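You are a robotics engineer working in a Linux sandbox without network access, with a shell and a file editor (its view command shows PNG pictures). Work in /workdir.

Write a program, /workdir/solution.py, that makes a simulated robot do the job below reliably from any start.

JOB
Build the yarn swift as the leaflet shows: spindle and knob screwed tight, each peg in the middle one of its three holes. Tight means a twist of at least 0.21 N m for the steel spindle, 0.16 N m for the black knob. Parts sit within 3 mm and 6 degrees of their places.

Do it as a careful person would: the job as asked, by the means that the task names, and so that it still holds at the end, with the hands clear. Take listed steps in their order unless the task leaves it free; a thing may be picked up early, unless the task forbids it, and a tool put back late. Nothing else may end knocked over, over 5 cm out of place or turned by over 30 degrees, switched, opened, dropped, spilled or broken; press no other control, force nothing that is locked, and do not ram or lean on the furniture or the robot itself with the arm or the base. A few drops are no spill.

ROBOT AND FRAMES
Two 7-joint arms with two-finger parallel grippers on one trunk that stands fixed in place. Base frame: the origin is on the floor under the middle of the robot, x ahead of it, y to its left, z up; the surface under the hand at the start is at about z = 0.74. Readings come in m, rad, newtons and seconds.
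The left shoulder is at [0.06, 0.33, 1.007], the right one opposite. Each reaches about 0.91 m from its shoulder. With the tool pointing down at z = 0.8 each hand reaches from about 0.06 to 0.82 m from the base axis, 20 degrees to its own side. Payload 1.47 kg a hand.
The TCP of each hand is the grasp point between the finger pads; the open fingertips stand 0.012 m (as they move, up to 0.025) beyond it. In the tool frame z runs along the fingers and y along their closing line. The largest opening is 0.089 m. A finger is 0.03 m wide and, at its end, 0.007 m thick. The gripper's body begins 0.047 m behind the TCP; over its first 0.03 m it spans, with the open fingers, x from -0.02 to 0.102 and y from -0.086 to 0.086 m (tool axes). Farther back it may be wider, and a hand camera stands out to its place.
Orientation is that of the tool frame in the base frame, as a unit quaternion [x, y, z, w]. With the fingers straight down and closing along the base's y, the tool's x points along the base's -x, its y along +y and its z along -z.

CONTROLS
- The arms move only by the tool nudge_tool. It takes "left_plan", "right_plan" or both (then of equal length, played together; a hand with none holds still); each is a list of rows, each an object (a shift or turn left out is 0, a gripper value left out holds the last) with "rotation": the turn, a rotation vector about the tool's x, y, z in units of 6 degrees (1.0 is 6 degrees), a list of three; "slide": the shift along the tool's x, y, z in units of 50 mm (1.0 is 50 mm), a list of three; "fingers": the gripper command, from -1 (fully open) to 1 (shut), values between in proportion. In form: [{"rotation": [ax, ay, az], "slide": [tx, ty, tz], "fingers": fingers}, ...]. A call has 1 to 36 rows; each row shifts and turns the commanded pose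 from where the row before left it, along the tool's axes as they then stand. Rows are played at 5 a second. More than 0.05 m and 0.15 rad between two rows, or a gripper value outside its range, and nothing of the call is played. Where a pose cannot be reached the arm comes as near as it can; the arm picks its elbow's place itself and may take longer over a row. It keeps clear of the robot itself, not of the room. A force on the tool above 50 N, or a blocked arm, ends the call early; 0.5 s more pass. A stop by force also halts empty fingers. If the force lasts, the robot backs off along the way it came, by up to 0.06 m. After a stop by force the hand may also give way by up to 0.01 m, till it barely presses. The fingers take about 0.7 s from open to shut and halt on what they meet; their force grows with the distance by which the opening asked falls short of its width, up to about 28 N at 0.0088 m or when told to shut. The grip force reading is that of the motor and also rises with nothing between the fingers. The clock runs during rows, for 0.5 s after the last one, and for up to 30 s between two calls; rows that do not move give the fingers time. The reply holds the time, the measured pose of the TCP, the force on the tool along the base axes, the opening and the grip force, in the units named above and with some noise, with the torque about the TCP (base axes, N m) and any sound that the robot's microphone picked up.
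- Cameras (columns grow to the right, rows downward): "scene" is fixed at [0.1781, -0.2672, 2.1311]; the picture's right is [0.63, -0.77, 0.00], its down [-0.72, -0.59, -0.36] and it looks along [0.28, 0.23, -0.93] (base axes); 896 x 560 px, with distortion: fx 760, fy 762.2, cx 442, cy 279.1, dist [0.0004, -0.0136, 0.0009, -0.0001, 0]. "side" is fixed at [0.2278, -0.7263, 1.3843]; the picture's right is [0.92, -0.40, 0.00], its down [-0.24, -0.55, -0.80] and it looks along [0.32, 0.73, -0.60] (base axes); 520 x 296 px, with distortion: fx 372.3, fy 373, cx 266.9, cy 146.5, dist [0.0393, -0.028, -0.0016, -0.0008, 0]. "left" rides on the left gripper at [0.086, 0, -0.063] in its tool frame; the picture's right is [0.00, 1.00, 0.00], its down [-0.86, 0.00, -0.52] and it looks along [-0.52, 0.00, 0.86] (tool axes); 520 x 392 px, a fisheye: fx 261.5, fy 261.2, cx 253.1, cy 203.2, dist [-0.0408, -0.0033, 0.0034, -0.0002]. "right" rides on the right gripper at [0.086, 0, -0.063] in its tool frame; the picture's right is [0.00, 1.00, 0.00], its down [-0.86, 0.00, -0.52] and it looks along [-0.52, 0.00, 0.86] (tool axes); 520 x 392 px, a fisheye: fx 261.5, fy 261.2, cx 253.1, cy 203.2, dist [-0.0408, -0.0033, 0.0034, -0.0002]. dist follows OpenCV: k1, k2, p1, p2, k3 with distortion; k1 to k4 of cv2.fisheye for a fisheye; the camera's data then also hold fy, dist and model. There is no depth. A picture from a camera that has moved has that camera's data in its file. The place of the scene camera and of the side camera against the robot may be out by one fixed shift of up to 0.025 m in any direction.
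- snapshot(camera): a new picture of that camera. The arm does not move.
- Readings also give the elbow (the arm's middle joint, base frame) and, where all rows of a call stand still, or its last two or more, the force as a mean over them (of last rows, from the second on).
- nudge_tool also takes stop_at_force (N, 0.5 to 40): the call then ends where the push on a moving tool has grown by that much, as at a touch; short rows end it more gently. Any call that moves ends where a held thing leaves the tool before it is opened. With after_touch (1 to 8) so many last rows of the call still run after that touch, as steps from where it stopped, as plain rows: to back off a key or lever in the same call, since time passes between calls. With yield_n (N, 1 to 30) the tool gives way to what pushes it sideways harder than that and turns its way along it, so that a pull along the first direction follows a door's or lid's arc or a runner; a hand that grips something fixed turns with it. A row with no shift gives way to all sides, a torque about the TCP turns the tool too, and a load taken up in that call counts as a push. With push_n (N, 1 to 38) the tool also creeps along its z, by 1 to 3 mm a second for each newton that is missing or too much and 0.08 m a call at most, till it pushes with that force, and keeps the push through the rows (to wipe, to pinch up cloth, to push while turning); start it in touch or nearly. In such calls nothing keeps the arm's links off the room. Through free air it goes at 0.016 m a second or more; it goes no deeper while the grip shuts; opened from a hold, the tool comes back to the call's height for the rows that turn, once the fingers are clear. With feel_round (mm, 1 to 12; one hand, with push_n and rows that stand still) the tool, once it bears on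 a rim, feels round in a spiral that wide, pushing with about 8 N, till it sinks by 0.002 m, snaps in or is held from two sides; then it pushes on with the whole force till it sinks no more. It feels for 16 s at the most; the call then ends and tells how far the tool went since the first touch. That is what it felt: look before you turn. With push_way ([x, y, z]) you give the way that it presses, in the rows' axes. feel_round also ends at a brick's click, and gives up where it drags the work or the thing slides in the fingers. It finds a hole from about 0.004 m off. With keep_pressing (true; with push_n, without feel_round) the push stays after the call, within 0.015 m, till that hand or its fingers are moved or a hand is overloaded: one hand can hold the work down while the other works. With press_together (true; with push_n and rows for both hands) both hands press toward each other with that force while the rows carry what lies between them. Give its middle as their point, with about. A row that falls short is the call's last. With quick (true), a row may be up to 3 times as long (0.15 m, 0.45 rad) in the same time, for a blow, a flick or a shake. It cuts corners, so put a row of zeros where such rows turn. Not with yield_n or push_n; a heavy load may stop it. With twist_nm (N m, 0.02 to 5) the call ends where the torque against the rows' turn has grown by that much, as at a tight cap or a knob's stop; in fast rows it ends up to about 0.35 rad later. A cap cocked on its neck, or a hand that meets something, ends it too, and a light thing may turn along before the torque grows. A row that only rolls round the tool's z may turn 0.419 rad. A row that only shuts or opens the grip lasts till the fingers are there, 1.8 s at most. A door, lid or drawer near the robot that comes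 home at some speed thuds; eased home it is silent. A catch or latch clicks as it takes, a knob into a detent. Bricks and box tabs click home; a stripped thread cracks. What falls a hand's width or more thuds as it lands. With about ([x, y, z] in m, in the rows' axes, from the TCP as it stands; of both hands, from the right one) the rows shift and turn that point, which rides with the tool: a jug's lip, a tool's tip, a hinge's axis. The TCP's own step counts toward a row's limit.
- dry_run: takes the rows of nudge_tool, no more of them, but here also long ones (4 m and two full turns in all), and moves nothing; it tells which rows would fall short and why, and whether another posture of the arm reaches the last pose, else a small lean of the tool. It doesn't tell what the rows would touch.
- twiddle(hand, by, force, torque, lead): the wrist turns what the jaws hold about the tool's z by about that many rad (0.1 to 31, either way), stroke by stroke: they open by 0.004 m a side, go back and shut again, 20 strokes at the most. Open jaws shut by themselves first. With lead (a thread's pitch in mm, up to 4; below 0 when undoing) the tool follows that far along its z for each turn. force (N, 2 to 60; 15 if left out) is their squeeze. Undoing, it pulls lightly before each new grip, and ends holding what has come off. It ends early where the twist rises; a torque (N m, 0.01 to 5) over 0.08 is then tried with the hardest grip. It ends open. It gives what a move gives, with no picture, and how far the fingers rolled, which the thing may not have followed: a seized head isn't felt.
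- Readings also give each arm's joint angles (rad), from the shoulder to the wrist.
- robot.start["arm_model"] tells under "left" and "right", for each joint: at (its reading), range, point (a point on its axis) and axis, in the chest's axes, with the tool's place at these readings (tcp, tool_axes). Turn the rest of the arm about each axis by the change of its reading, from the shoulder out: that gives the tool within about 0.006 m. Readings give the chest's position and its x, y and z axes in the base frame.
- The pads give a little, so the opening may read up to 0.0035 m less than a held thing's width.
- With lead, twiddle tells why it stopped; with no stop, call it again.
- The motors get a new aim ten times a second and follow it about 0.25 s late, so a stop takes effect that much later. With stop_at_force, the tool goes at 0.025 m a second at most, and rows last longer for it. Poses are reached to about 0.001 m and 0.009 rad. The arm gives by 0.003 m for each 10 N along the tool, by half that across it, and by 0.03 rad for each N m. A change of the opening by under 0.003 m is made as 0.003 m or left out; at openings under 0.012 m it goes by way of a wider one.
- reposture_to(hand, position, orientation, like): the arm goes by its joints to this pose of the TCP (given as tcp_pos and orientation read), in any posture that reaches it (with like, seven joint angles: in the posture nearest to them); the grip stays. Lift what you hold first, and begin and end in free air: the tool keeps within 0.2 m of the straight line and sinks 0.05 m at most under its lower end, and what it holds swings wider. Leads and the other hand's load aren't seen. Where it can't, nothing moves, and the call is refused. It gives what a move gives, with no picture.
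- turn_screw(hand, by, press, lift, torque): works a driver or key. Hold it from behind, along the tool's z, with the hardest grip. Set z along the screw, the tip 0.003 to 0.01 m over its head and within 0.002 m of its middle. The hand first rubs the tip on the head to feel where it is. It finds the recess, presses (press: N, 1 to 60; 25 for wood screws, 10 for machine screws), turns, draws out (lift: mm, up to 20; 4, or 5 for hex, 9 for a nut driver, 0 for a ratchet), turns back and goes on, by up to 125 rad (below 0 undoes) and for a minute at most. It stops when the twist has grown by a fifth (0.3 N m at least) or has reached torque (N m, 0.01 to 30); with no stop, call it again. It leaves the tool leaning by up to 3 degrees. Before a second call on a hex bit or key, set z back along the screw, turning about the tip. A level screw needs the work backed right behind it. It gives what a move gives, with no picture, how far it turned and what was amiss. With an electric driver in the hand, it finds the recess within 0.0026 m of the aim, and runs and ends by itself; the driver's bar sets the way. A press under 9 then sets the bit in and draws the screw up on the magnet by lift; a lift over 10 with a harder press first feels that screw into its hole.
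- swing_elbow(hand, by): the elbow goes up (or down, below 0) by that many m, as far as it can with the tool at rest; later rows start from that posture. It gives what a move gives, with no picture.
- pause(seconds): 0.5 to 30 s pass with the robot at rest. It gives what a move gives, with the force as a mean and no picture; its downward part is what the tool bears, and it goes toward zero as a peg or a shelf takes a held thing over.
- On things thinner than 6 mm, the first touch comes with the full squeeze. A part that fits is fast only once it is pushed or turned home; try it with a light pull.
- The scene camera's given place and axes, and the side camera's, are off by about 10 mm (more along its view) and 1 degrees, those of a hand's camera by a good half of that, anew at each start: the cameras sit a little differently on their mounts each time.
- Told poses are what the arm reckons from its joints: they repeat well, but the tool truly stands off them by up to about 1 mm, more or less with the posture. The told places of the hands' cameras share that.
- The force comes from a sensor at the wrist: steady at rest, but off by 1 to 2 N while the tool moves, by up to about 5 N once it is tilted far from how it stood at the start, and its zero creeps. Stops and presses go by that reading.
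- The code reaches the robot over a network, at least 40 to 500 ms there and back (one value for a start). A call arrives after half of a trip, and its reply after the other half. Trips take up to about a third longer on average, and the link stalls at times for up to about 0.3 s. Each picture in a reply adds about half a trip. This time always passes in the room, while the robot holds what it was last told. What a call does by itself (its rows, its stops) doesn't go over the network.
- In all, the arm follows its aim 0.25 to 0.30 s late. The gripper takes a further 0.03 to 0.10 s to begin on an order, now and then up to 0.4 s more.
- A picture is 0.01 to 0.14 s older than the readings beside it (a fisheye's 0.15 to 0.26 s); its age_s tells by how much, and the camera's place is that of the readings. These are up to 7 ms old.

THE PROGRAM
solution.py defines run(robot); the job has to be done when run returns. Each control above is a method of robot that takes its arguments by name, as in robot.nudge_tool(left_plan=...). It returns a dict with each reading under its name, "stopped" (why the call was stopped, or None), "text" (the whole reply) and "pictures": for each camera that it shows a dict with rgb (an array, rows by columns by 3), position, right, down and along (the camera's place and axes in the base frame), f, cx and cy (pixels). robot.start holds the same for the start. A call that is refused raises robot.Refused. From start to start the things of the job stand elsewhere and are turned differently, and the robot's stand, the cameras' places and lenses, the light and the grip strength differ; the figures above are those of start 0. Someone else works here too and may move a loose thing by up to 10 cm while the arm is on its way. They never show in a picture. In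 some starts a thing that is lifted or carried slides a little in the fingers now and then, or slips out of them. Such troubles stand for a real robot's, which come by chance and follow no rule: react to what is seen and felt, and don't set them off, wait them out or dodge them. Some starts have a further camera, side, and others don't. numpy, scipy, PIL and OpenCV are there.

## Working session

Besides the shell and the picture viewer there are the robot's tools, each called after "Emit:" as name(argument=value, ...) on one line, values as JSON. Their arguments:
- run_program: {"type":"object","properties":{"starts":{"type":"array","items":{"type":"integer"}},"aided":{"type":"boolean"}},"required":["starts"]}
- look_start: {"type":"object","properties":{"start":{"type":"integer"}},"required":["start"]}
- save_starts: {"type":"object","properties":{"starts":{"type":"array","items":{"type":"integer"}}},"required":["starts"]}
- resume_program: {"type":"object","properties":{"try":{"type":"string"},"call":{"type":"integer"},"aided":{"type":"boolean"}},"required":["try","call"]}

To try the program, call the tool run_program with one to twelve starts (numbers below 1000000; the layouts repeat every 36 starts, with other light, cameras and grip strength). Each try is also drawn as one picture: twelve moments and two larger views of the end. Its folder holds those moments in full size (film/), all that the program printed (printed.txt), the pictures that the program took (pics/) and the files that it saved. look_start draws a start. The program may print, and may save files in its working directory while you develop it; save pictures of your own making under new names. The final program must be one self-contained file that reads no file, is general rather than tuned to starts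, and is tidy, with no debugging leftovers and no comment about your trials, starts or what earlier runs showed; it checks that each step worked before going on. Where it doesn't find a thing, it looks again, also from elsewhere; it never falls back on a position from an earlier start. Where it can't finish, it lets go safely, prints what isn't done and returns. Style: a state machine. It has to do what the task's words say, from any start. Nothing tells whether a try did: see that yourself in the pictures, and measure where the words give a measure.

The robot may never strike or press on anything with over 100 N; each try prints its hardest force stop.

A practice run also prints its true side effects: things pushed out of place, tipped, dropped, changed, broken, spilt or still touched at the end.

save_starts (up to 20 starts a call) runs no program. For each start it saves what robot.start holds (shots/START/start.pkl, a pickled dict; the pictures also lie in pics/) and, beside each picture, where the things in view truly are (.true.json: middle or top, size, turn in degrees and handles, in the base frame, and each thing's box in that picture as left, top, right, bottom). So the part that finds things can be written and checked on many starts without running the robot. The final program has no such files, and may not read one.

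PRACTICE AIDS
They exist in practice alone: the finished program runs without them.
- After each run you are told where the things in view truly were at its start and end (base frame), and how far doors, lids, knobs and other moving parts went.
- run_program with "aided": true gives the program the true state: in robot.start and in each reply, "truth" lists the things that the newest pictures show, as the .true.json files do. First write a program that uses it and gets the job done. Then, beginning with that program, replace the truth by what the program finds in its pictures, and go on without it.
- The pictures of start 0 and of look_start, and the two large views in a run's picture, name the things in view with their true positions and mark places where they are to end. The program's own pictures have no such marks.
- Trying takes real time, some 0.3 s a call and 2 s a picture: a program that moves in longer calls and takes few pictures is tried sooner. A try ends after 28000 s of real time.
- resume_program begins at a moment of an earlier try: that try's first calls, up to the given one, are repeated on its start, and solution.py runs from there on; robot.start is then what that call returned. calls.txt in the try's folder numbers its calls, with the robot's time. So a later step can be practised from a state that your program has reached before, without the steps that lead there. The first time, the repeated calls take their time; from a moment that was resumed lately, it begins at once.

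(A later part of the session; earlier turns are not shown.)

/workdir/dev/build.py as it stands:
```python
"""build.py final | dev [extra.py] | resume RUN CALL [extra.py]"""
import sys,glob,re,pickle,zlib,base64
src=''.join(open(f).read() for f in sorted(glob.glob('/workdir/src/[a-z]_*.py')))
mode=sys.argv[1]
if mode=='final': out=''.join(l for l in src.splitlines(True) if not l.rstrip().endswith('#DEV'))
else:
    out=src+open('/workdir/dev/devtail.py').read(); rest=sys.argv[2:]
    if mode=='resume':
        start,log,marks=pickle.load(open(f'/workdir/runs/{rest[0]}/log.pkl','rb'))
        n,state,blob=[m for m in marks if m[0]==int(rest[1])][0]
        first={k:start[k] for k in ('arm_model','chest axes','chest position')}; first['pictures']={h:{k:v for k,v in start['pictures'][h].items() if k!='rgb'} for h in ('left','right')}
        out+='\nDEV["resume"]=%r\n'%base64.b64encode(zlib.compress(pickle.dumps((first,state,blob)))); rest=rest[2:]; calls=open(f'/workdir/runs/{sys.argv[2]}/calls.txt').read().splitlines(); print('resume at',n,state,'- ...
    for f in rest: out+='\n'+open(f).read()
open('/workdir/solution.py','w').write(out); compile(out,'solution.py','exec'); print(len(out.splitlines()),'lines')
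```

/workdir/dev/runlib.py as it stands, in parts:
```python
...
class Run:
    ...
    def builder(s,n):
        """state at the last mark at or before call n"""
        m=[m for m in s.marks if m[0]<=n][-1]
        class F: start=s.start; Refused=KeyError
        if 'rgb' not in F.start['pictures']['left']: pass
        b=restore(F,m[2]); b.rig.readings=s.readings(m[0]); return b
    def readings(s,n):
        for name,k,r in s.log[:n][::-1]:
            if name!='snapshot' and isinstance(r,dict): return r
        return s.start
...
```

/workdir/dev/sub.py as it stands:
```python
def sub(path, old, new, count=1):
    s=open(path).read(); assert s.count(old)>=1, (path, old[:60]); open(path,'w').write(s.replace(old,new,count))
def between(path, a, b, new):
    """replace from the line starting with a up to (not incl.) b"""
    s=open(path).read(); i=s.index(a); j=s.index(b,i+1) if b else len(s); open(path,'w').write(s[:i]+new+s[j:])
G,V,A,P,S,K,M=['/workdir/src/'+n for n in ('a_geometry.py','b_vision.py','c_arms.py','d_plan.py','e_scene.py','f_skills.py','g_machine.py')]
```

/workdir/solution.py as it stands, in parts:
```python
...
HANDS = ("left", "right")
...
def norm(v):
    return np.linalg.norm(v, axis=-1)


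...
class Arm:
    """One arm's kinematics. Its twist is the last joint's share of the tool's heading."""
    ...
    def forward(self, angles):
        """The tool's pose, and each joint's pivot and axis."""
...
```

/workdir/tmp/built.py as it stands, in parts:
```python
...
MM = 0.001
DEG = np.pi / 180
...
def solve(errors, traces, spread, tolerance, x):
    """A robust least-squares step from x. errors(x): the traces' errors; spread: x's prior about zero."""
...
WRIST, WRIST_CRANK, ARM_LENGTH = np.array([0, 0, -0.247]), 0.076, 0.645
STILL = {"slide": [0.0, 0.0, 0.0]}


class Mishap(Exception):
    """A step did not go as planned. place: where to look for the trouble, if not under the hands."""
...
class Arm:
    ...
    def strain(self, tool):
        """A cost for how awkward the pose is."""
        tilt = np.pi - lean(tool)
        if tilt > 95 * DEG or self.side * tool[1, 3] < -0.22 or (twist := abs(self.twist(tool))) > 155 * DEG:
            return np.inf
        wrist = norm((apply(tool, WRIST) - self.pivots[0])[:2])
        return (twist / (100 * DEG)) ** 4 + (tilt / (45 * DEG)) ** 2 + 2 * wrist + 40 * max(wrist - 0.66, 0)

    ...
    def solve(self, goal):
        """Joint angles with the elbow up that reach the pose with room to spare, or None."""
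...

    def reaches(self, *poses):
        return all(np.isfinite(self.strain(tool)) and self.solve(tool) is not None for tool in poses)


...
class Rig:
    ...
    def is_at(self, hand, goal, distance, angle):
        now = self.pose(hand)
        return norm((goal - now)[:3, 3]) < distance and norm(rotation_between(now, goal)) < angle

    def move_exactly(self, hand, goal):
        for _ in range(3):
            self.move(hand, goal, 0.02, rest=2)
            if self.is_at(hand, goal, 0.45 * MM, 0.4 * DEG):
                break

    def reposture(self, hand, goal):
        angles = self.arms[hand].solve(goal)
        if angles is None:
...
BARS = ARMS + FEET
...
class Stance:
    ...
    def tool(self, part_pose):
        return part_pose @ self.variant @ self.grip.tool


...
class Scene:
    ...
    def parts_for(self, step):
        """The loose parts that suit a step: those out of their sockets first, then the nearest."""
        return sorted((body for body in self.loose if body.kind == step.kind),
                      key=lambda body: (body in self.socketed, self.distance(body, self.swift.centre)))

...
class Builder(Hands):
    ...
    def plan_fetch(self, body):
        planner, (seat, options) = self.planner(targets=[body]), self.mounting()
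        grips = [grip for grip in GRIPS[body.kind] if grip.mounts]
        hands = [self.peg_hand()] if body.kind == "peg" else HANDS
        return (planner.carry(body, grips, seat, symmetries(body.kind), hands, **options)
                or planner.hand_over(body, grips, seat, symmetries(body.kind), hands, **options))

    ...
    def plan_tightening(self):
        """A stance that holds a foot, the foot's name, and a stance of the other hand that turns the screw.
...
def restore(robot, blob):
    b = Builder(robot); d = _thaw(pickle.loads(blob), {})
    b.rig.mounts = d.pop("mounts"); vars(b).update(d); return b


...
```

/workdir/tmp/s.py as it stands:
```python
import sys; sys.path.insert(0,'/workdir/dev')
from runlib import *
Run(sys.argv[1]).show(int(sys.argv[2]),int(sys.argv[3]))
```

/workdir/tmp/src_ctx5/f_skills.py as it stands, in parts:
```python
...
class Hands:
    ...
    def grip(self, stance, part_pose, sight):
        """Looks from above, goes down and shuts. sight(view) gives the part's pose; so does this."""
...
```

```bash
cd /workdir && cp tmp/final_v3.py solution.py && cat > tmp/q11.py <<'E'
import sys; sys.path.insert(0,'/workdir/dev')
from runlib import *
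R=Run('043_start100'); arms={h:Arm(R.start,h) for h in HANDS}
def sv(h,q):
    T,p,a=arms[h].forward(np.array(q)); J=np.vstack([np.cross(a,T[:3,3]-p).T,0.3*a.T]); return np.linalg.svd(J)[1][-1]
rows=[]
for d in [d for d in sorted(glob.glob('runs/*/log.pkl')) if int(d[5:8]) in (29,31,33,36,43,45)]:
    start,log,marks=pickle.load(open(d,'rb')); prev=start; st={m[0]:str(m[1]) for m in marks}; cur=''
    for i,(c,k,r) in enumerate(log,1):
        cur=st.get(i-1,cur)
        if not isinstance(r,dict) or c=='snapshot': continue
        for h in HANDS:
            if h+'_plan' in k or k.get('hand')==h or r[h+'_grip_force']<8: continue
            s=sv(h,r[h+'_joint angles'])
            if s<0.05: rows.append((s,norm(np.array(r[h+'_tcp_pos'])-prev[h+'_tcp_pos'])*1000,norm(r[h+'_contact_force']),d[5:-8],i,h,cur,np.round(r[h+'_joint angles'],2)[1:6]))
        prev=r
rows.sort(key=lambda x:x[0])
for x in rows[:25]: print('%.3f moved %.1f F %.1f'%x[:3],*x[3:])
print()
for x in sorted(rows,key=lambda x:-x[1])[:8]: print('%.3f moved %.1f F %.1f'%x[:3],*x[3:])
E
python3 tmp/q11.py
```

```text
0.017 moved 0.1 F 0.6 033_start29 83 right HAND_OVER [ 0.16  0.7   2.38  1.2  -0.07]
0.017 moved 0.4 F 0.6 033_start29 80 right HAND_OVER [ 0.16  0.7   2.38  1.2  -0.07]
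0.017 moved 0.4 F 0.7 033_start69 143 left TIGHTEN [ 0.93  1.24  2.24  1.4  -0.29]
0.017 moved 0.2 F 1.3 033_start69 141 left TIGHTEN [ 0.93  1.24  2.24  1.4  -0.29]
0.018 moved 0.2 F 0.6 033_start69 139 left TIGHTEN [ 0.94  1.24  2.24  1.39 -0.3 ]
0.019 moved 0.1 F 0.9 033_start69 137 left TIGHTEN [ 0.94  1.24  2.24  1.39 -0.3 ]
0.019 moved 0.0 F 1.3 033_start69 138 left TIGHTEN [ 0.94  1.24  2.24  1.39 -0.3 ]
0.019 moved 0.1 F 0.9 033_start69 484 left MOUNT [ 0.19  0.7   2.18  2.13 -0.04]
0.019 moved 0.0 F 1.3 033_start69 486 left MOUNT [ 0.19  0.7   2.18  2.13 -0.04]
0.019 moved 0.1 F 1.1 033_start69 487 left MOUNT [ 0.19  0.7   2.18  2.13 -0.04]
0.019 moved 0.1 F 1.1 033_start69 488 left MOUNT [ 0.19  0.7   2.18  2.13 -0.04]
0.019 moved 0.9 F 1.0 033_start69 480 left HAND_OVER [ 0.19  0.7   2.18  2.13 -0.04]
0.019 moved 0.1 F 1.0 033_start69 483 left HAND_OVER [ 0.19  0.7   2.18  2.13 -0.04]
0.020 moved 0.3 F 0.3 033_start69 135 left TIGHTEN [ 0.94  1.25  2.25  1.38 -0.31]
0.020 moved 0.2 F 0.9 033_start69 133 left TIGHTEN [ 0.95  1.25  2.25  1.38 -0.32]
0.020 moved 0.1 F 1.1 033_start69 131 left TIGHTEN [ 0.95  1.25  2.25  1.38 -0.32]
0.020 moved 0.2 F 0.8 033_start69 134 left TIGHTEN [ 0.95  1.25  2.25  1.38 -0.32]
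0.020 moved 0.5 F 0.8 033_start35 86 right HAND_OVER [ 0.13  0.65  2.35  1.45 -0.02]
0.020 moved 0.1 F 0.2 033_start35 89 right HAND_OVER [ 0.13  0.65  2.35  1.45 -0.02]
0.024 moved 0.2 F 0.5 043_start93 82 right HAND_OVER [ 0.19  0.6   2.22  2.27 -0.  ]
0.024 moved 0.2 F 0.6 043_start93 85 right HAND_OVER [ 0.19  0.6   2.22  2.27 -0.  ]
0.025 moved 0.1 F 1.3 036_start73 96 right HAND_OVER [0.19 0.62 2.21 2.33 0.  ]
0.025 moved 0.8 F 1.3 036_start73 93 right HAND_OVER [0.19 0.62 2.21 2.33 0.  ]
0.026 moved 0.4 F 0.3 043_start96 71 right HAND_OVER [0.17 0.43 2.23 2.24 0.03]
0.026 moved 0.1 F 0.6 043_start96 74 right HAND_OVER [0.17 0.43 2.23 2.24 0.03]

0.048 moved 4.1 F 0.5 031_start23 172 left TIGHTEN [0.46 0.31 2.14 2.38 0.15]
0.049 moved 3.8 F 0.4 031_start23 176 left TIGHTEN [0.46 0.31 2.14 2.38 0.16]
0.049 moved 3.6 F 0.4 031_start23 156 left TIGHTEN [0.46 0.31 2.14 2.38 0.16]
0.049 moved 3.4 F 0.3 031_start23 152 left TIGHTEN [0.46 0.31 2.14 2.38 0.16]
0.049 moved 3.2 F 0.6 031_start23 148 left TIGHTEN [0.46 0.31 2.14 2.38 0.16]
0.049 moved 3.2 F 0.5 031_start23 160 left TIGHTEN [0.46 0.31 2.14 2.38 0.16]
0.049 moved 3.2 F 0.4 031_start23 164 left TIGHTEN [0.46 0.31 2.14 2.38 0.15]
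0.049 moved 2.7 F 5.6 031_start23 170 left TIGHTEN [0.46 0.3  2.14 2.38 0.15]
```

```bash
cd /workdir && rm -rf tmp/src_before_p17 && cp -r src tmp/src_before_p17 && cat > tmp/p17.py <<'E'
import sys; sys.path.insert(0,'/workdir/dev')
from sub import *
sub(A,'''STILL = {"slide": [0.0, 0.0, 0.0]}
''','''STRAIGHT_WRIST, LEAST_BEND = -0.15, 0.2
STILL = {"slide": [0.0, 0.0, 0.0]}
''')
sub(A,'''    def reaches(self, *poses):
        return all(np.isfinite(self.strain(tool)) and self.solve(tool) is not None for tool in poses)
''','''    def is_steady_at(self, tool):
        """Whether the arm reaches the pose in a posture that is not singular; near one, a load makes it shake."""
        angles = self.solve(tool) if np.isfinite(self.strain(tool)) else None
        return angles is not None and np.hypot(angles[1] * np.cos(angles[4]), angles[5] - STRAIGHT_WRIST) > LEAST_BEND

    def reaches(self, *poses):
        return all(map(self.is_steady_at, poses))
''')
sub(A,'''            if self.is_at(hand, goal, 0.45 * MM, 0.4 * DEG):
                break
''','''            if self.is_at(hand, goal, 0.45 * MM, 0.4 * DEG):
                break
        if not self.is_at(hand, goal, 3 * MM, 2 * DEG):
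            raise Mishap(f"the {hand} hand does not come to rest at its goal")
''')
E
python3 tmp/p17.py && cat dev/built.py | head -20; cat > tmp/r1.py <<'E'
import sys; sys.path.insert(0,'/workdir/dev')
from runlib import *
import built,time
G=Arm.solve.__globals__
def bend(arm,T):
    q=arm.solve(T); return -1 if q is None else np.hypot(q[1]*np.cos(q[4]),q[5]+.15)
for name in sys.argv[1:]:
    R=Run(name)
    for n,state,blob in R.marks:
        if state not in('FETCH','TIGHTEN'): continue
        b=R.builder(n)
        b=restore(b.rig.robot,blob); b.rig.readings=R.readings(n)
        if b.step.kind=='peg' or (state=='FETCH' and not b.scene.parts_for(b.step)): continue
        res=[]
        for lb in (-1,0.2):
            G['LEAST_BEND']=lb; t=time.time()
            try:
                if state=='FETCH':
                    body=b.scene.parts_for(b.step)[0]; p=b.plan_fetch(body)
                    s=None if p is None else '%.2f %s%s'%(p.cost,p.take.hand[0],p.give.hand[0])+('' if p.meeting is None else ' meet %s strain %.2f bend %.2f %.2f'%(p.meeting[:3,3].round(2),b.rig.arms[p.take.hand].strain(p.meeting@p.take.grip.tool)+b.rig.arms[p.give.hand].strain(p.receiver.tool(p.meeting)),bend(b.rig.arms[p.take.hand],p.meeting@p.take.grip.tool),bend(b.rig.arms[p.give.hand],p.receiver.tool(p.meeting))))
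                else:
                    h,f,w=b.plan_tightening(); s='%.2f+%.2f %s %s'%(h.cost,w.cost,h.hand[0],f)
            except Mishap as m: s=str(m)
            res.append((s,time.time()-t))
            if state=='FETCH' and b.step.kind in BARS and s and 'meet' not in s: break
        if res[0][0]!=res[-1][0]: print(name[4:],n,state,b.step.name,'|',res[0][0],'->',res[1][0],'| %.1f %.1f s'%(res[0][1],res[1][1]),flush=True)
E
(python3 tmp/r1.py $(cd runs; ls -d 043_*) > tmp/r1a.txt 2>&1 &) ; timeout 560 python3 tmp/r1.py $(cd runs; ls -d 036_*) > tmp/r1b.txt 2>&1; cat tmp/r1a.txt tmp/r1b.txt
```

```text
start93 180 FETCH upper ring | 9.32 rr -> 9.34 rr | 3.0 2.9 s
start94 199 FETCH upper ring | 9.14 rr -> 9.16 rr | 7.1 6.9 s
start77 331 TIGHTEN knob | 2.08+4.75 r walnut foot -> 5.56+2.01 l beech foot | 0.4 0.6 scat: dev/built.py: No such file or directory
```

```bash
cd /workdir && sed -i 's/if res\[0\]\[0\]!=res\[-1\]\[0\]: print(name\[4:\],n,state,b.step.name,.|.,res\[0\]\[0\],.->.,res\[1\]\[0\],.| %.1f %.1f s.%(res\[0\]\[1\],res\[1\]\[1\]),flush=True)/if res[0][0]!=res[-1][0] or "meet" in str(res): print(name[4:],n,state,b.step.name,"|",res[0][0],"->",res[1][0] if res[0][0]!=res[1][0] else "same",flush=True)/' tmp/r1.py && tail -1 tmp/r1.py && pgrep -af r1.py; time timeout 500 python3 tmp/r1.py 043_start93 043_start96 043_start92; python3 tmp/s.py 043_start93 70 84
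```

```text
        if res[0][0]!=res[-1][0] or "meet" in str(res): print(name[4:],n,state,b.step.name,"|",res[0][0],"->",res[1][0] if res[0][0]!=res[1][0] else "same",flush=True)
start93 66 FETCH spindle | 4.75 lr meet [0.44 0.13 0.81] strain 4.66 bend 1.33 0.21 -> same
start93 180 FETCH upper ring | 9.32 rr -> 9.34 rr
start96 55 FETCH spindle | 5.34 lr meet [0.44 0.13 0.81] strain 4.66 bend 1.33 0.21 -> same
start92 66 FETCH spindle | 8.70 lr meet [0.42 0.04 0.81] strain 3.55 bend 0.87 0.87 -> same
start92 76 FETCH spindle | 10.05 lr meet [0.44 0.14 0.84] strain 4.96 bend 1.43 0.28 -> same
70 nudge l 15 {'stop_at_force': 4} t166.8 [761.  229.  773.2] F [0.5, 0.4, 0.5] M [-0.05, 0.1, -0.01] w59.1 
71 nudge l 1 {} t168.6 [761.  229.  773.1] F [0.3, 0.3, 0.3] M [-0.03, 0.08, -0.01] w29.7 
72 nudge l 4 {} t170.2 [760.9 229.4 803.6] F [0.4, 0.9, -0.8] M [-0.12, 0.08, -0.04] w29.7 
73 nudge l 23 {} t175.5 [435.8 125.5 842.4] F [1.1, 0.6, -0.1] M [0.05, 0.03, -0.06] w29.7 
74 nudge r 19 {} t180.5 [381.2  32.5 923.1] F [0.2, -0.3, -0.3] M [0.06, 0.0, 0.02] w31.6 
75 snap left
76 snap right
77 nudge r 17 {'stop_at_force': 4} t186.1 [405.5  70.  879.9] F [-0.1, -0.2, -0.3] M [0.04, -0.02, 0.0] w31.6 
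78 nudge r 3 {} t187.4 [404.6  70.9 879. ] F [-0.1, -0.2, -0.4] M [0.05, -0.03, 0.01] w31.6 
79 nudge r 3 {} t188.6 [404.6  69.8 879. ] F [-0.3, -0.3, -0.5] M [0.07, -0.07, -0.03] w31.6 
80 nudge r 3 {} t189.9 [405.7  70.9 879.1] F [0.2, -0.4, -0.7] M [0.1, -0.01, 0.03] w31.6 
81 nudge r 1 {} t191.1 [405.2  70.5 879.3] F [-0.6, -0.4, -0.5] M [0.03, -0.06, -0.01] w8.1 
82 nudge l 9 {} t193.8 [458.8 165.4 888.1] F [0.4, 0.8, 0.7] M [-0.04, 0.0, 0.0] w45.6 
83 snap left
84 snap right
real	0m50.051s
user	0m49.948s
sys	0m0.280s
```

```bash
cd /workdir && python3 dev/build.py dev
```

```text
2747 lines
```

Emit:
run_program(starts=[129,133,134,135,125], aided=true)

```text
start 129: the program ran to its end; ended at 1146 s after 484 calls; force stops 0; side effects: none; picture: runs/060_start129/film.png
truly, at the start (base frame, m): beech foot middle [0.612, -0.075, 0.753], turned -51.0 degrees; walnut foot middle [0.66, -0.236, 0.753], turned 165.0 degrees; beech arm middle [0.415, 0.182, 0.749], turned 61.0 degrees; walnut arm middle [0.413, -0.172, 0.749], turned -109.0 degrees; wooden spacer middle [0.639, -0.317, 0.753], turned -176.0 degrees; brass bearing ring middle [0.533, -0.376, 0.744], turned 112.0 degrees; brass bearing ring middle [0.841, -0.354, 0.744], turned -41.0 degrees; wooden peg middle [0.597, 0.191, 0.798], turned 59.0 degrees; wooden peg middle [0.571, 0.148, 0.798], turned 59.0 degrees; wooden peg middle [0.64, 0.165, 0.798], turned 59.0 degrees; wooden peg middle [0.614, 0.123, 0.798], turned 59.0 degrees; steel spindle middle [0.761, 0.253, 0.751], turned 151.0 degrees; black knob middle [0.575, -0.316, 0.75], turned 15.0 degrees; starched round mat middle [0.625, 0.52, 0.788], turned -79.0 degrees; drying stand middle [0.625, 0.52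, 0.763], turned 90.0 degrees
truly, at the end (base frame, m): beech foot middle [0.499, -0.093, 0.753], turned 40.0 degrees; walnut foot middle [0.499, -0.093, 0.753], turned 131.0 degrees; beech arm middle [0.499, -0.092, 0.825], turned 87.0 degrees; walnut arm middle [0.499, -0.092, 0.825], turned -5.0 degrees; wooden spacer middle [0.499, -0.093, 0.795], turned 164.0 degrees; brass bearing ring middle [0.499, -0.093, 0.812], turned 134.0 degrees; brass bearing ring middle [0.499, -0.092, 0.838], turned -57.0 degrees; wooden peg middle [0.505, 0.018, 0.866], turned 12.0 degrees; wooden peg middle [0.492, -0.203, 0.866], turned 161.0 degrees; wooden peg middle [0.609, -0.101, 0.866], turned -80.0 degrees; wooden peg middle [0.389, -0.084, 0.866], turned 70.0 degrees; steel spindle middle [0.499, -0.093, 0.799], turned -12.0 degrees; black knob middle [0.499, -0.093, 0.853], turned 92.0 degrees; starched round mat middle [0.625, 0.52, 0.788], turned -79.0 degrees; drying stand middle [0.625, 0.52, 0.763], turned 90.0 degrees
spindle: turned home with 0.29 N m
knob: turned home with 0.28 N m
The swift is built.
calls 484 real 1908

start 133: the program ran to its end; ended at 1262 s after 589 calls; force stops 0; side effects: none; picture: runs/060_start133/film.png
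truly, at the start (base frame, m): beech foot middle [0.613, -0.049, 0.753], turned 136.0 degrees; walnut foot middle [0.643, -0.191, 0.753], turned 5.0 degrees; beech arm middle [0.467, 0.192, 0.749], turned -82.0 degrees; walnut arm middle [0.426, -0.201, 0.749], turned 100.0 degrees; wooden spacer middle [0.716, -0.358, 0.753], turned 2.0 degrees; brass bearing ring middle [0.642, 0.079, 0.744], turned 149.0 degrees; brass bearing ring middle [0.662, -0.294, 0.744], turned -46.0 degrees; wooden peg middle [0.586, 0.207, 0.798], turned 120.0 degrees; wooden peg middle [0.611, 0.163, 0.798], turned 119.0 degrees; wooden peg middle [0.63, 0.231, 0.798], turned 119.0 degrees; wooden peg middle [0.654, 0.188, 0.798], turned 119.0 degrees; steel spindle middle [0.679, 0.306, 0.751], turned 101.0 degrees; black knob middle [0.741, -0.277, 0.75], turned 121.0 degrees; peg block middle [0.642, 0.21, 0.753], turned -61.0 degrees
truly, at the end (base frame, m): beech foot middle [0.527, -0.115, 0.753], turned -157.0 degrees; walnut foot middle [0.527, -0.115, 0.753], turned -66.0 degrees; beech arm middle [0.526, -0.116, 0.825], turned -111.0 degrees; walnut arm middle [0.526, -0.116, 0.825], turned -22.0 degrees; wooden spacer middle [0.526, -0.115, 0.795], turned 10.0 degrees; brass bearing ring middle [0.527, -0.115, 0.812], turned 66.0 degrees; brass bearing ring middle [0.527, -0.115, 0.838], turned -54.0 degrees; wooden peg middle [0.488, -0.218, 0.866], turned -142.0 degrees; wooden peg middle [0.424, -0.074, 0.866], turned 143.0 degrees; wooden peg middle [0.565, -0.012, 0.866], turned 54.0 degrees; wooden peg middle [0.628, -0.156, 0.866], turned 23.0 degrees; steel spindle middle [0.526, -0.115, 0.799], turned -87.0 degrees; black knob middle [0.526, -0.115, 0.853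], turned 38.0 degrees; starched round mat middle [0.625, 0.57, 0.788], turned -79.0 degrees; drying stand middle [0.625, 0.57, 0.763], turned 90.0 degrees; peg block middle [0.642, 0.209, 0.753], turned -61.0 degrees
spindle: turned home with 0.29 N m
spacer: it does not go home
knob: the fingers did not close on the part
knob: the knob is not at its place
knob: turned home with 0.25 N m
The swift is built.
calls 589 real 1814

start 134: the program ran to its end; ended at 1389 s after 642 calls; force stops 0; side effects: none; picture: runs/060_start134/film.png
truly, at the start (base frame, m): beech foot middle [0.657, 0.049, 0.753], turned -95.0 degrees; walnut foot middle [0.548, 0.097, 0.753], turned -95.0 degrees; beech arm middle [0.455, 0.184, 0.749], turned 100.0 degrees; walnut arm middle [0.411, -0.071, 0.749], turned 177.0 degrees; wooden spacer middle [0.623, -0.098, 0.753], turned 159.0 degrees; brass bearing ring middle [0.719, -0.092, 0.744], turned 142.0 degrees; brass bearing ring middle [0.643, -0.271, 0.744], turned 85.0 degrees; wooden peg middle [0.572, 0.314, 0.798], turned 97.0 degrees; wooden peg middle [0.578, 0.264, 0.798], turned 97.0 degrees; wooden peg middle [0.622, 0.32, 0.798], turned 97.0 degrees; wooden peg middle [0.627, 0.27, 0.798], turned 97.0 degrees; steel spindle middle [0.759, 0.295, 0.751], turned -29.0 degrees; black knob middle [0.591, -0.179, 0.75], turned 4.0 degrees; peg block middle [0.625, 0.295, 0.753], turned -83.0 degrees
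truly, at the end (base frame, m): beech foot middle [0.49, -0.107, 0.753], turned -39.0 degrees; walnut foot middle [0.49, -0.107, 0.753], turned -128.0 degrees; beech arm middle [0.49, -0.106, 0.825], turned -172.0 degrees; walnut arm middle [0.491, -0.106, 0.825], turned -83.0 degrees; wooden spacer middle [0.49, -0.107, 0.795], turned 57.0 degrees; brass bearing ring middle [0.491, -0.106, 0.838], turned 135.0 degrees; brass bearing ring middle [0.49, -0.106, 0.812], turned 43.0 degrees; wooden peg middle [0.504, -0.216, 0.866], turned -128.0 degrees; wooden peg middle [0.477, 0.003, 0.866], turned 82.0 degrees; wooden peg middle [0.6, -0.09, 0.866], turned -36.0 degrees; wooden peg middle [0.381, -0.122, 0.866], turned -171.0 degrees; steel spindle middle [0.49, -0.107, 0.799], turned -80.0 degrees; black knob middle [0.49, -0.107, 0.853], turned 3.0 degrees; starched round mat middle [0.625, 0.62, 0.788], turned -79.0 degrees; peg block middle [0.624, 0.296, 0.753], turned -84.0 degrees
beech foot: the knob is not where it was
spindle: turned home with 0.29 N m
knob: turned home with 0.29 N m
peg 3: it does not find its hole
peg 3: it does not find its hole
The swift is built.
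calls 642 real 2329

start 135: the program ran to its end; ended at 1297 s after 564 calls; force stops 0; side effects: none; picture: runs/060_start135/film.png
truly, at the start (base frame, m): beech foot middle [0.66, -0.084, 0.753], turned 0.0 degrees; walnut foot middle [0.652, -0.298, 0.753], turned 167.0 degrees; beech arm middle [0.558, 0.067, 0.749], turned -4.0 degrees; walnut arm middle [0.508, -0.166, 0.749], turned -92.0 degrees; wooden spacer middle [0.327, -0.022, 0.753], turned 136.0 degrees; brass bearing ring middle [0.381, -0.231, 0.744], turned -132.0 degrees; brass bearing ring middle [0.664, -0.191, 0.744], turned 137.0 degrees; wooden peg middle [0.508, 0.234, 0.798], turned 114.0 degrees; wooden peg middle [0.528, 0.188, 0.798], turned 114.0 degrees; wooden peg middle [0.554, 0.254, 0.798], turned 114.0 degrees; wooden peg middle [0.574, 0.209, 0.798], turned 114.0 degrees; steel spindle middle [0.709, 0.22, 0.751], turned -38.0 degrees; black knob middle [0.56, -0.423, 0.75], turned -78.0 degrees; peg block middle [0.564, 0.231, 0.753], turned -66.0 degrees
truly, at the end (base frame, m): beech foot middle [0.54, -0.092, 0.753], turned 49.0 degrees; walnut foot middle [0.54, -0.092, 0.753], turned 140.0 degrees; beech arm middle [0.541, -0.092, 0.825], turned -86.0 degrees; walnut arm middle [0.541, -0.092, 0.825], turned -176.0 degrees; wooden spacer middle [0.54, -0.093, 0.795], turned 55.0 degrees; brass bearing ring middle [0.54, -0.092, 0.838], turned -130.0 degrees; brass bearing ring middle [0.54, -0.093, 0.812], turned 55.0 degrees; wooden peg middle [0.549, -0.202, 0.866], turned -116.0 degrees; wooden peg middle [0.532, 0.017, 0.866], turned 79.0 degrees; wooden peg middle [0.651, -0.084, 0.866], turned -27.0 degrees; wooden peg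 middle [0.431, -0.1, 0.866], turned 169.0 degrees; steel spindle middle [0.54, -0.092, 0.799], turned -4.0 degrees; black knob middle [0.54, -0.092, 0.853], turned -44.0 degrees; starched round mat middle [0.625, 0.57, 0.788], turned -79.0 degrees; peg block middle [0.564, 0.232, 0.753], turned -66.0 degrees
beech foot: the beech foot is not where it was
spindle: the spindle is not where it was
spindle: stopped in row 4 (left hand): the held thing left the tool; the commanded pose is now the measured one
spindle: turned home with 0.29 N m
upper ring: stopped in row 4 (right hand): the held thing left the tool; the commanded pose is now the measured one
knob: turned home with 0.29 N m
The swift is built.
calls 564 real 1811

start 125: the program ran to its end; ended at 1270 s after 511 calls; force stops 0; side effects: none; picture: runs/060_start125/film.png
truly, at the start (base frame, m): beech foot middle [0.672, 0.07, 0.753], turned -98.0 degrees; walnut foot middle [0.401, -0.059, 0.753], turned -105.0 degrees; beech arm middle [0.412, 0.23, 0.749], turned 95.0 degrees; walnut arm middle [0.566, 0.03, 0.749], turned -93.0 degrees; wooden spacer middle [0.48, -0.086, 0.753], turned -4.0 degrees; brass bearing ring middle [0.571, -0.215, 0.744], turned -66.0 degrees; brass bearing ring middle [0.754, -0.072, 0.744], turned -97.0 degrees; wooden peg middle [0.549, 0.314, 0.798], turned 79.0 degrees; wooden peg middle [0.539, 0.265, 0.798], turned 79.0 degrees; wooden peg middle [0.598, 0.304, 0.798], turned 79.0 degrees; wooden peg middle [0.588, 0.255, 0.798], turned 79.0 degrees; steel spindle middle [0.763, 0.369, 0.751], turned -51.0 degrees; black knob middle [0.698, -0.215, 0.75], turned -109.0 degrees; peg block middle [0.593, 0.28, 0.753], turned -101.0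 degrees
truly, at the end (base frame, m): beech foot middle [0.54, -0.041, 0.753], turned -153.0 degrees; walnut foot middle [0.54, -0.041, 0.753], turned 118.0 degrees; beech arm middle [0.54, -0.041, 0.825], turned 74.0 degrees; walnut arm middle [0.54, -0.041, 0.825], turned 163.0 degrees; wooden spacer middle [0.54, -0.041, 0.795], turned -23.0 degrees; brass bearing ring middle [0.54, -0.041, 0.838], turned -157.0 degrees; wooden peg middle [0.571, 0.065, 0.866], turned -1.0 degrees; wooden peg middle [0.51, -0.147, 0.866], turned 133.0 degrees; wooden peg middle [0.645, -0.074, 0.866], turned -93.0 degrees; wooden peg middle [0.436, -0.008, 0.866], turned 57.0 degrees; steel spindle middle [0.54, -0.041, 0.799], turned -57.0 degrees; black knob middle [0.54, -0.041, 0.853], turned -126.0 degrees; peg block middle [0.592, 0.28, 0.753], turned -101.0 degrees; starched round mat middle [0.625, 0.62, 0.788], turned -79.0 degrees; drying stand middle [0.625, 0.62, 0.763], turned 90.0 degrees
spindle: turned home with 0.30 N m
upper ring: the hand touched something on its way down
upper ring: the hand touched something on its way down
knob: turned home with 0.29 N m
The swift is built.
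calls 511 real 1810
```

```bash
cd /workdir; grep -n "MISHAP" runs/060_start133/notes.txt; awk '/FETCH knob/{f=1} f{print} /TIGHTEN knob/{exit}' runs/060_start133/notes.txt | cut -c1-140 | head -90
```

```text
115:   171 MISHAP it does not go home
218:   265 MISHAP the fingers did not close on the part
226:   275 MISHAP the knob is not at its place
248 t=513 FETCH knob
   248 plan right right 2.21 0.00 3.11 60.00
   250 sight knob [4.8 -1.2 0.00] 0.96 41
   252 grip 29.50 28.40 [0.60 -0.30 -0.30]
   253 weight 0.10
253 t=523 MOUNT knob
   255 slid? 0.89 19 22 1.00 24 24
   255   ERR knob [-2.8 2.3 0.16] tilt 0 0.19
   255 load 1 [1.0 0.07 0.04] [0.02 0.10 -0.00] 0.89 19
   255 cross beech arm 0.96 330 337
   255 cross beech foot 0.99 112 114
   255 swift [-0.29 0.13 0.0] [30.7 121.7 75.6 165.3]
   255 aim spindle [0.54 0.11 -0.00] 0.87 21
   260 gap 2.86 [0.50 -0.20 -0.30]
260 t=536 SCREW knob
   261 stroke 4.53 [0.48 -0.86 -0.28] [0.30 -1.7 3.7]
   262 pull True 0.00 0.80
   264 !! heard: thud
   265 MISHAP the fingers did not close on the part
265 t=550 RECOVER knob
268 t=561 SEARCH knob
   275 cross beech arm 0.84 1187 1347
   275 cross beech foot 0.87 317 362
   275 missing []
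   275   ERR knob [-182.3 71.6 106.1] tilt 90 0.00
   275 check knob [-0.19 -0.82 -2.2] 0.06 9 128
   275 MISHAP the knob is not at its place
275 t=582 RECOVER knob
277 t=590 SEARCH knob
   285 cross beech arm 0.81 1206 1383
   285 cross beech foot 0.86 323 371
   285 rivals [(array([ 702., -175.,  750.]), 0, np.float64(0.61), 42), None, (array([ 702., -174.,  754.]), 90, np.float64(0.94), 67), (arr
   285 find knob [701.7 -174.0 753.8] 90.00 0.94
   285 missing []
285 t=611 FETCH knob
   285 regrasp knob right 8.89 2.41 [0.44 0.12]
   288 sight knob [0.85 1.4 -0.00] 0.97 49
   290 grip 29.90 27.80 [0.50 -0.30 -0.60]
   291 weight 0.30
   293   ERR knob [-1.5 -0.02 -1.2] tilt 1 0.19
   293 load 1 [-0.66 -0.21 -0.02] [-0.01 0.14 0.00] 0.93 34
   295 put -1.06
296 t=651 FETCH knob
   296 plan left left 0.96 0.00 3.28 60.00
   299 sight knob [2.4 -1.1 0.00] 0.94 39
   302 grip 29.20 28.20 [-0.70 -0.30 -0.50]
   303 weight 0.30
303 t=670 MOUNT knob
   305   ERR knob [0.62 0.46 -1.5] tilt 1 0.40
   305 load 1 [-0.70 0.03 -0.00] [-0.01 0.09 0.00] 0.98 23
   305 cross beech arm 0.91 386 411
   305 cross beech foot 0.90 118 129
   305 swift [1.0 -0.24 0.0] [30.4 121.7 75.5 165.2]
   305 aim spindle [0.21 0.61 -0.00] 1.00 17
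   309 gap -1.30 [0.40 0.10 0.0]
309 t=680 SCREW knob
   310 stroke 4.68 [-2.1 -0.16 -0.23] [-1.2 1.0 4.1]
   311 pull True 0.00 0.90
   315 stroke 9.92 [0.72 -0.56 -1.9] [-2.2 0.90 3.3] 0.04 False
   318 stroke 15.15 [0.92 -0.66 -2.0] [-1.5 0.90 3.1] 0.04 False
   321 stroke 20.39 [-1.4 0.24 -3.1] [-0.90 0.90 2.5] -0.02 False
   324 stroke 25.63 [0.82 -0.56 -5.0] [0.30 -1.0 2.9] 0.03 False
   327 stroke 30.87 [0.32 -0.46 -5.7] [-1.3 0.70 2.7] 0.03 False
   330 stroke 36.12 [-1.4 -0.36 -8.9] [-1.2 0.90 1.7] 0.03 False
   333 stroke 41.21 [0.22 0.24 -7.6] [1.2 -1.0 0.10] 0.02 True
334 t=759 CHECK knob
   335 cross beech arm 0.98 392 401
   335 cross beech foot 0.91 107 114
   335 swift [1.1 1.2 0.0] [17.2 108.4 46.0 135.8]
   335 check knob [0.49 0.06 -1.3] 0.97 41 42
335 t=759 TURN_ARMS knob
   335 turn beech arm right 1.25 16.18
   338 cross beech arm 1.00 103 104
   338 cross beech foot 0.97 85 87
   338 swift [-1.7 0.37 0.0] [17.3 108.5 46.1 136.1]
   340 grip 28.10 28.10 [0.70 -0.40 -0.40]
   341 turned [0.40 0.40 -0.90]
   343 cross beech arm 0.95 104 106
   343 cross beech foot 0.94 85 89
   343 swift [0.65 -0.10 0.0] [17.5 108.5 61.9 152.1]
343 t=777 TIGHTEN knob
```

```bash
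cd /workdir && awk '/FETCH upper/{f=1} f{print} /FETCH knob/{exit}' runs/060_start125/notes.txt | cut -c1-140 | head -50
```

```text
199 t=495 FETCH upper ring
   199 plan right right 11.71 3.71 2.08 34.50
   201 sight ring [-0.94 0.11 -0.00] 0.98 52
   202 MISHAP the hand touched something on its way down
202 t=507 RECOVER upper ring
204 t=514 SEARCH upper ring
   211 missing []
211 t=536 FETCH upper ring
   211 plan right right 11.68 3.71 2.08 34.50
   213 sight ring [0.31 -0.30 -0.00] 0.97 50
   214 MISHAP the hand touched something on its way down
214 t=548 RECOVER upper ring
217 t=560 SEARCH upper ring
   224 missing []
224 t=581 FETCH upper ring
   224 plan right right 10.35 4.69 2.47 34.50
   226 sight ring [0.30 0.55 -0.00] 0.97 52
   228 grip 26.90 28.00 [0.50 -0.40 1.0]
   229 weight 0.50
229 t=596 MOUNT upper ring
   231 slid? 0.81 35 43 0.78 34 43
   231 load 1 [-0.26 -0.25 -0.01] [-0.02 0.03 0.00] 0.81 35
   231 cross beech arm 0.93 259 272
   231 cross beech foot 0.98 131 133
   231 swift [-0.66 1.4 0.0] [32.0 123.1 76.5 166.7]
   231 aim spindle [0.0 0.0 0.0] 0.00 0
   235 gap -0.15 [0.40 -0.80 1.7]
236 t=613 CHECK upper ring
   237 cross beech arm 1.00 263 264
   237 cross beech foot 0.98 118 120
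   237 swift [-0.42 -0.65 0.0] [32.0 123.1 76.4 166.6]
   237 check upper ring [-0.23 0.27 1.0] 0.70 27 38
237 t=613 FETCH knob
```

```bash
cd /workdir; ls; wc -l src/*.py; ls runs | tail -20
```

```text
dev
pics
runs
shots
solution.py
src
start0
tmp
   312 src/a_geometry.py
   556 src/b_vision.py
   212 src/c_arms.py
   316 src/d_plan.py
   330 src/e_scene.py
   471 src/f_skills.py
   437 src/g_machine.py
  2634 total
049_start132
049_start133
049_start134
049_start135
049_start136
050_start129
051_start129
052_start129
053_start129
054_start129
055_start129
056_start129
057_start129
058_start129
059_start129
060_start125
060_start129
060_start133
060_start134
060_start135
```

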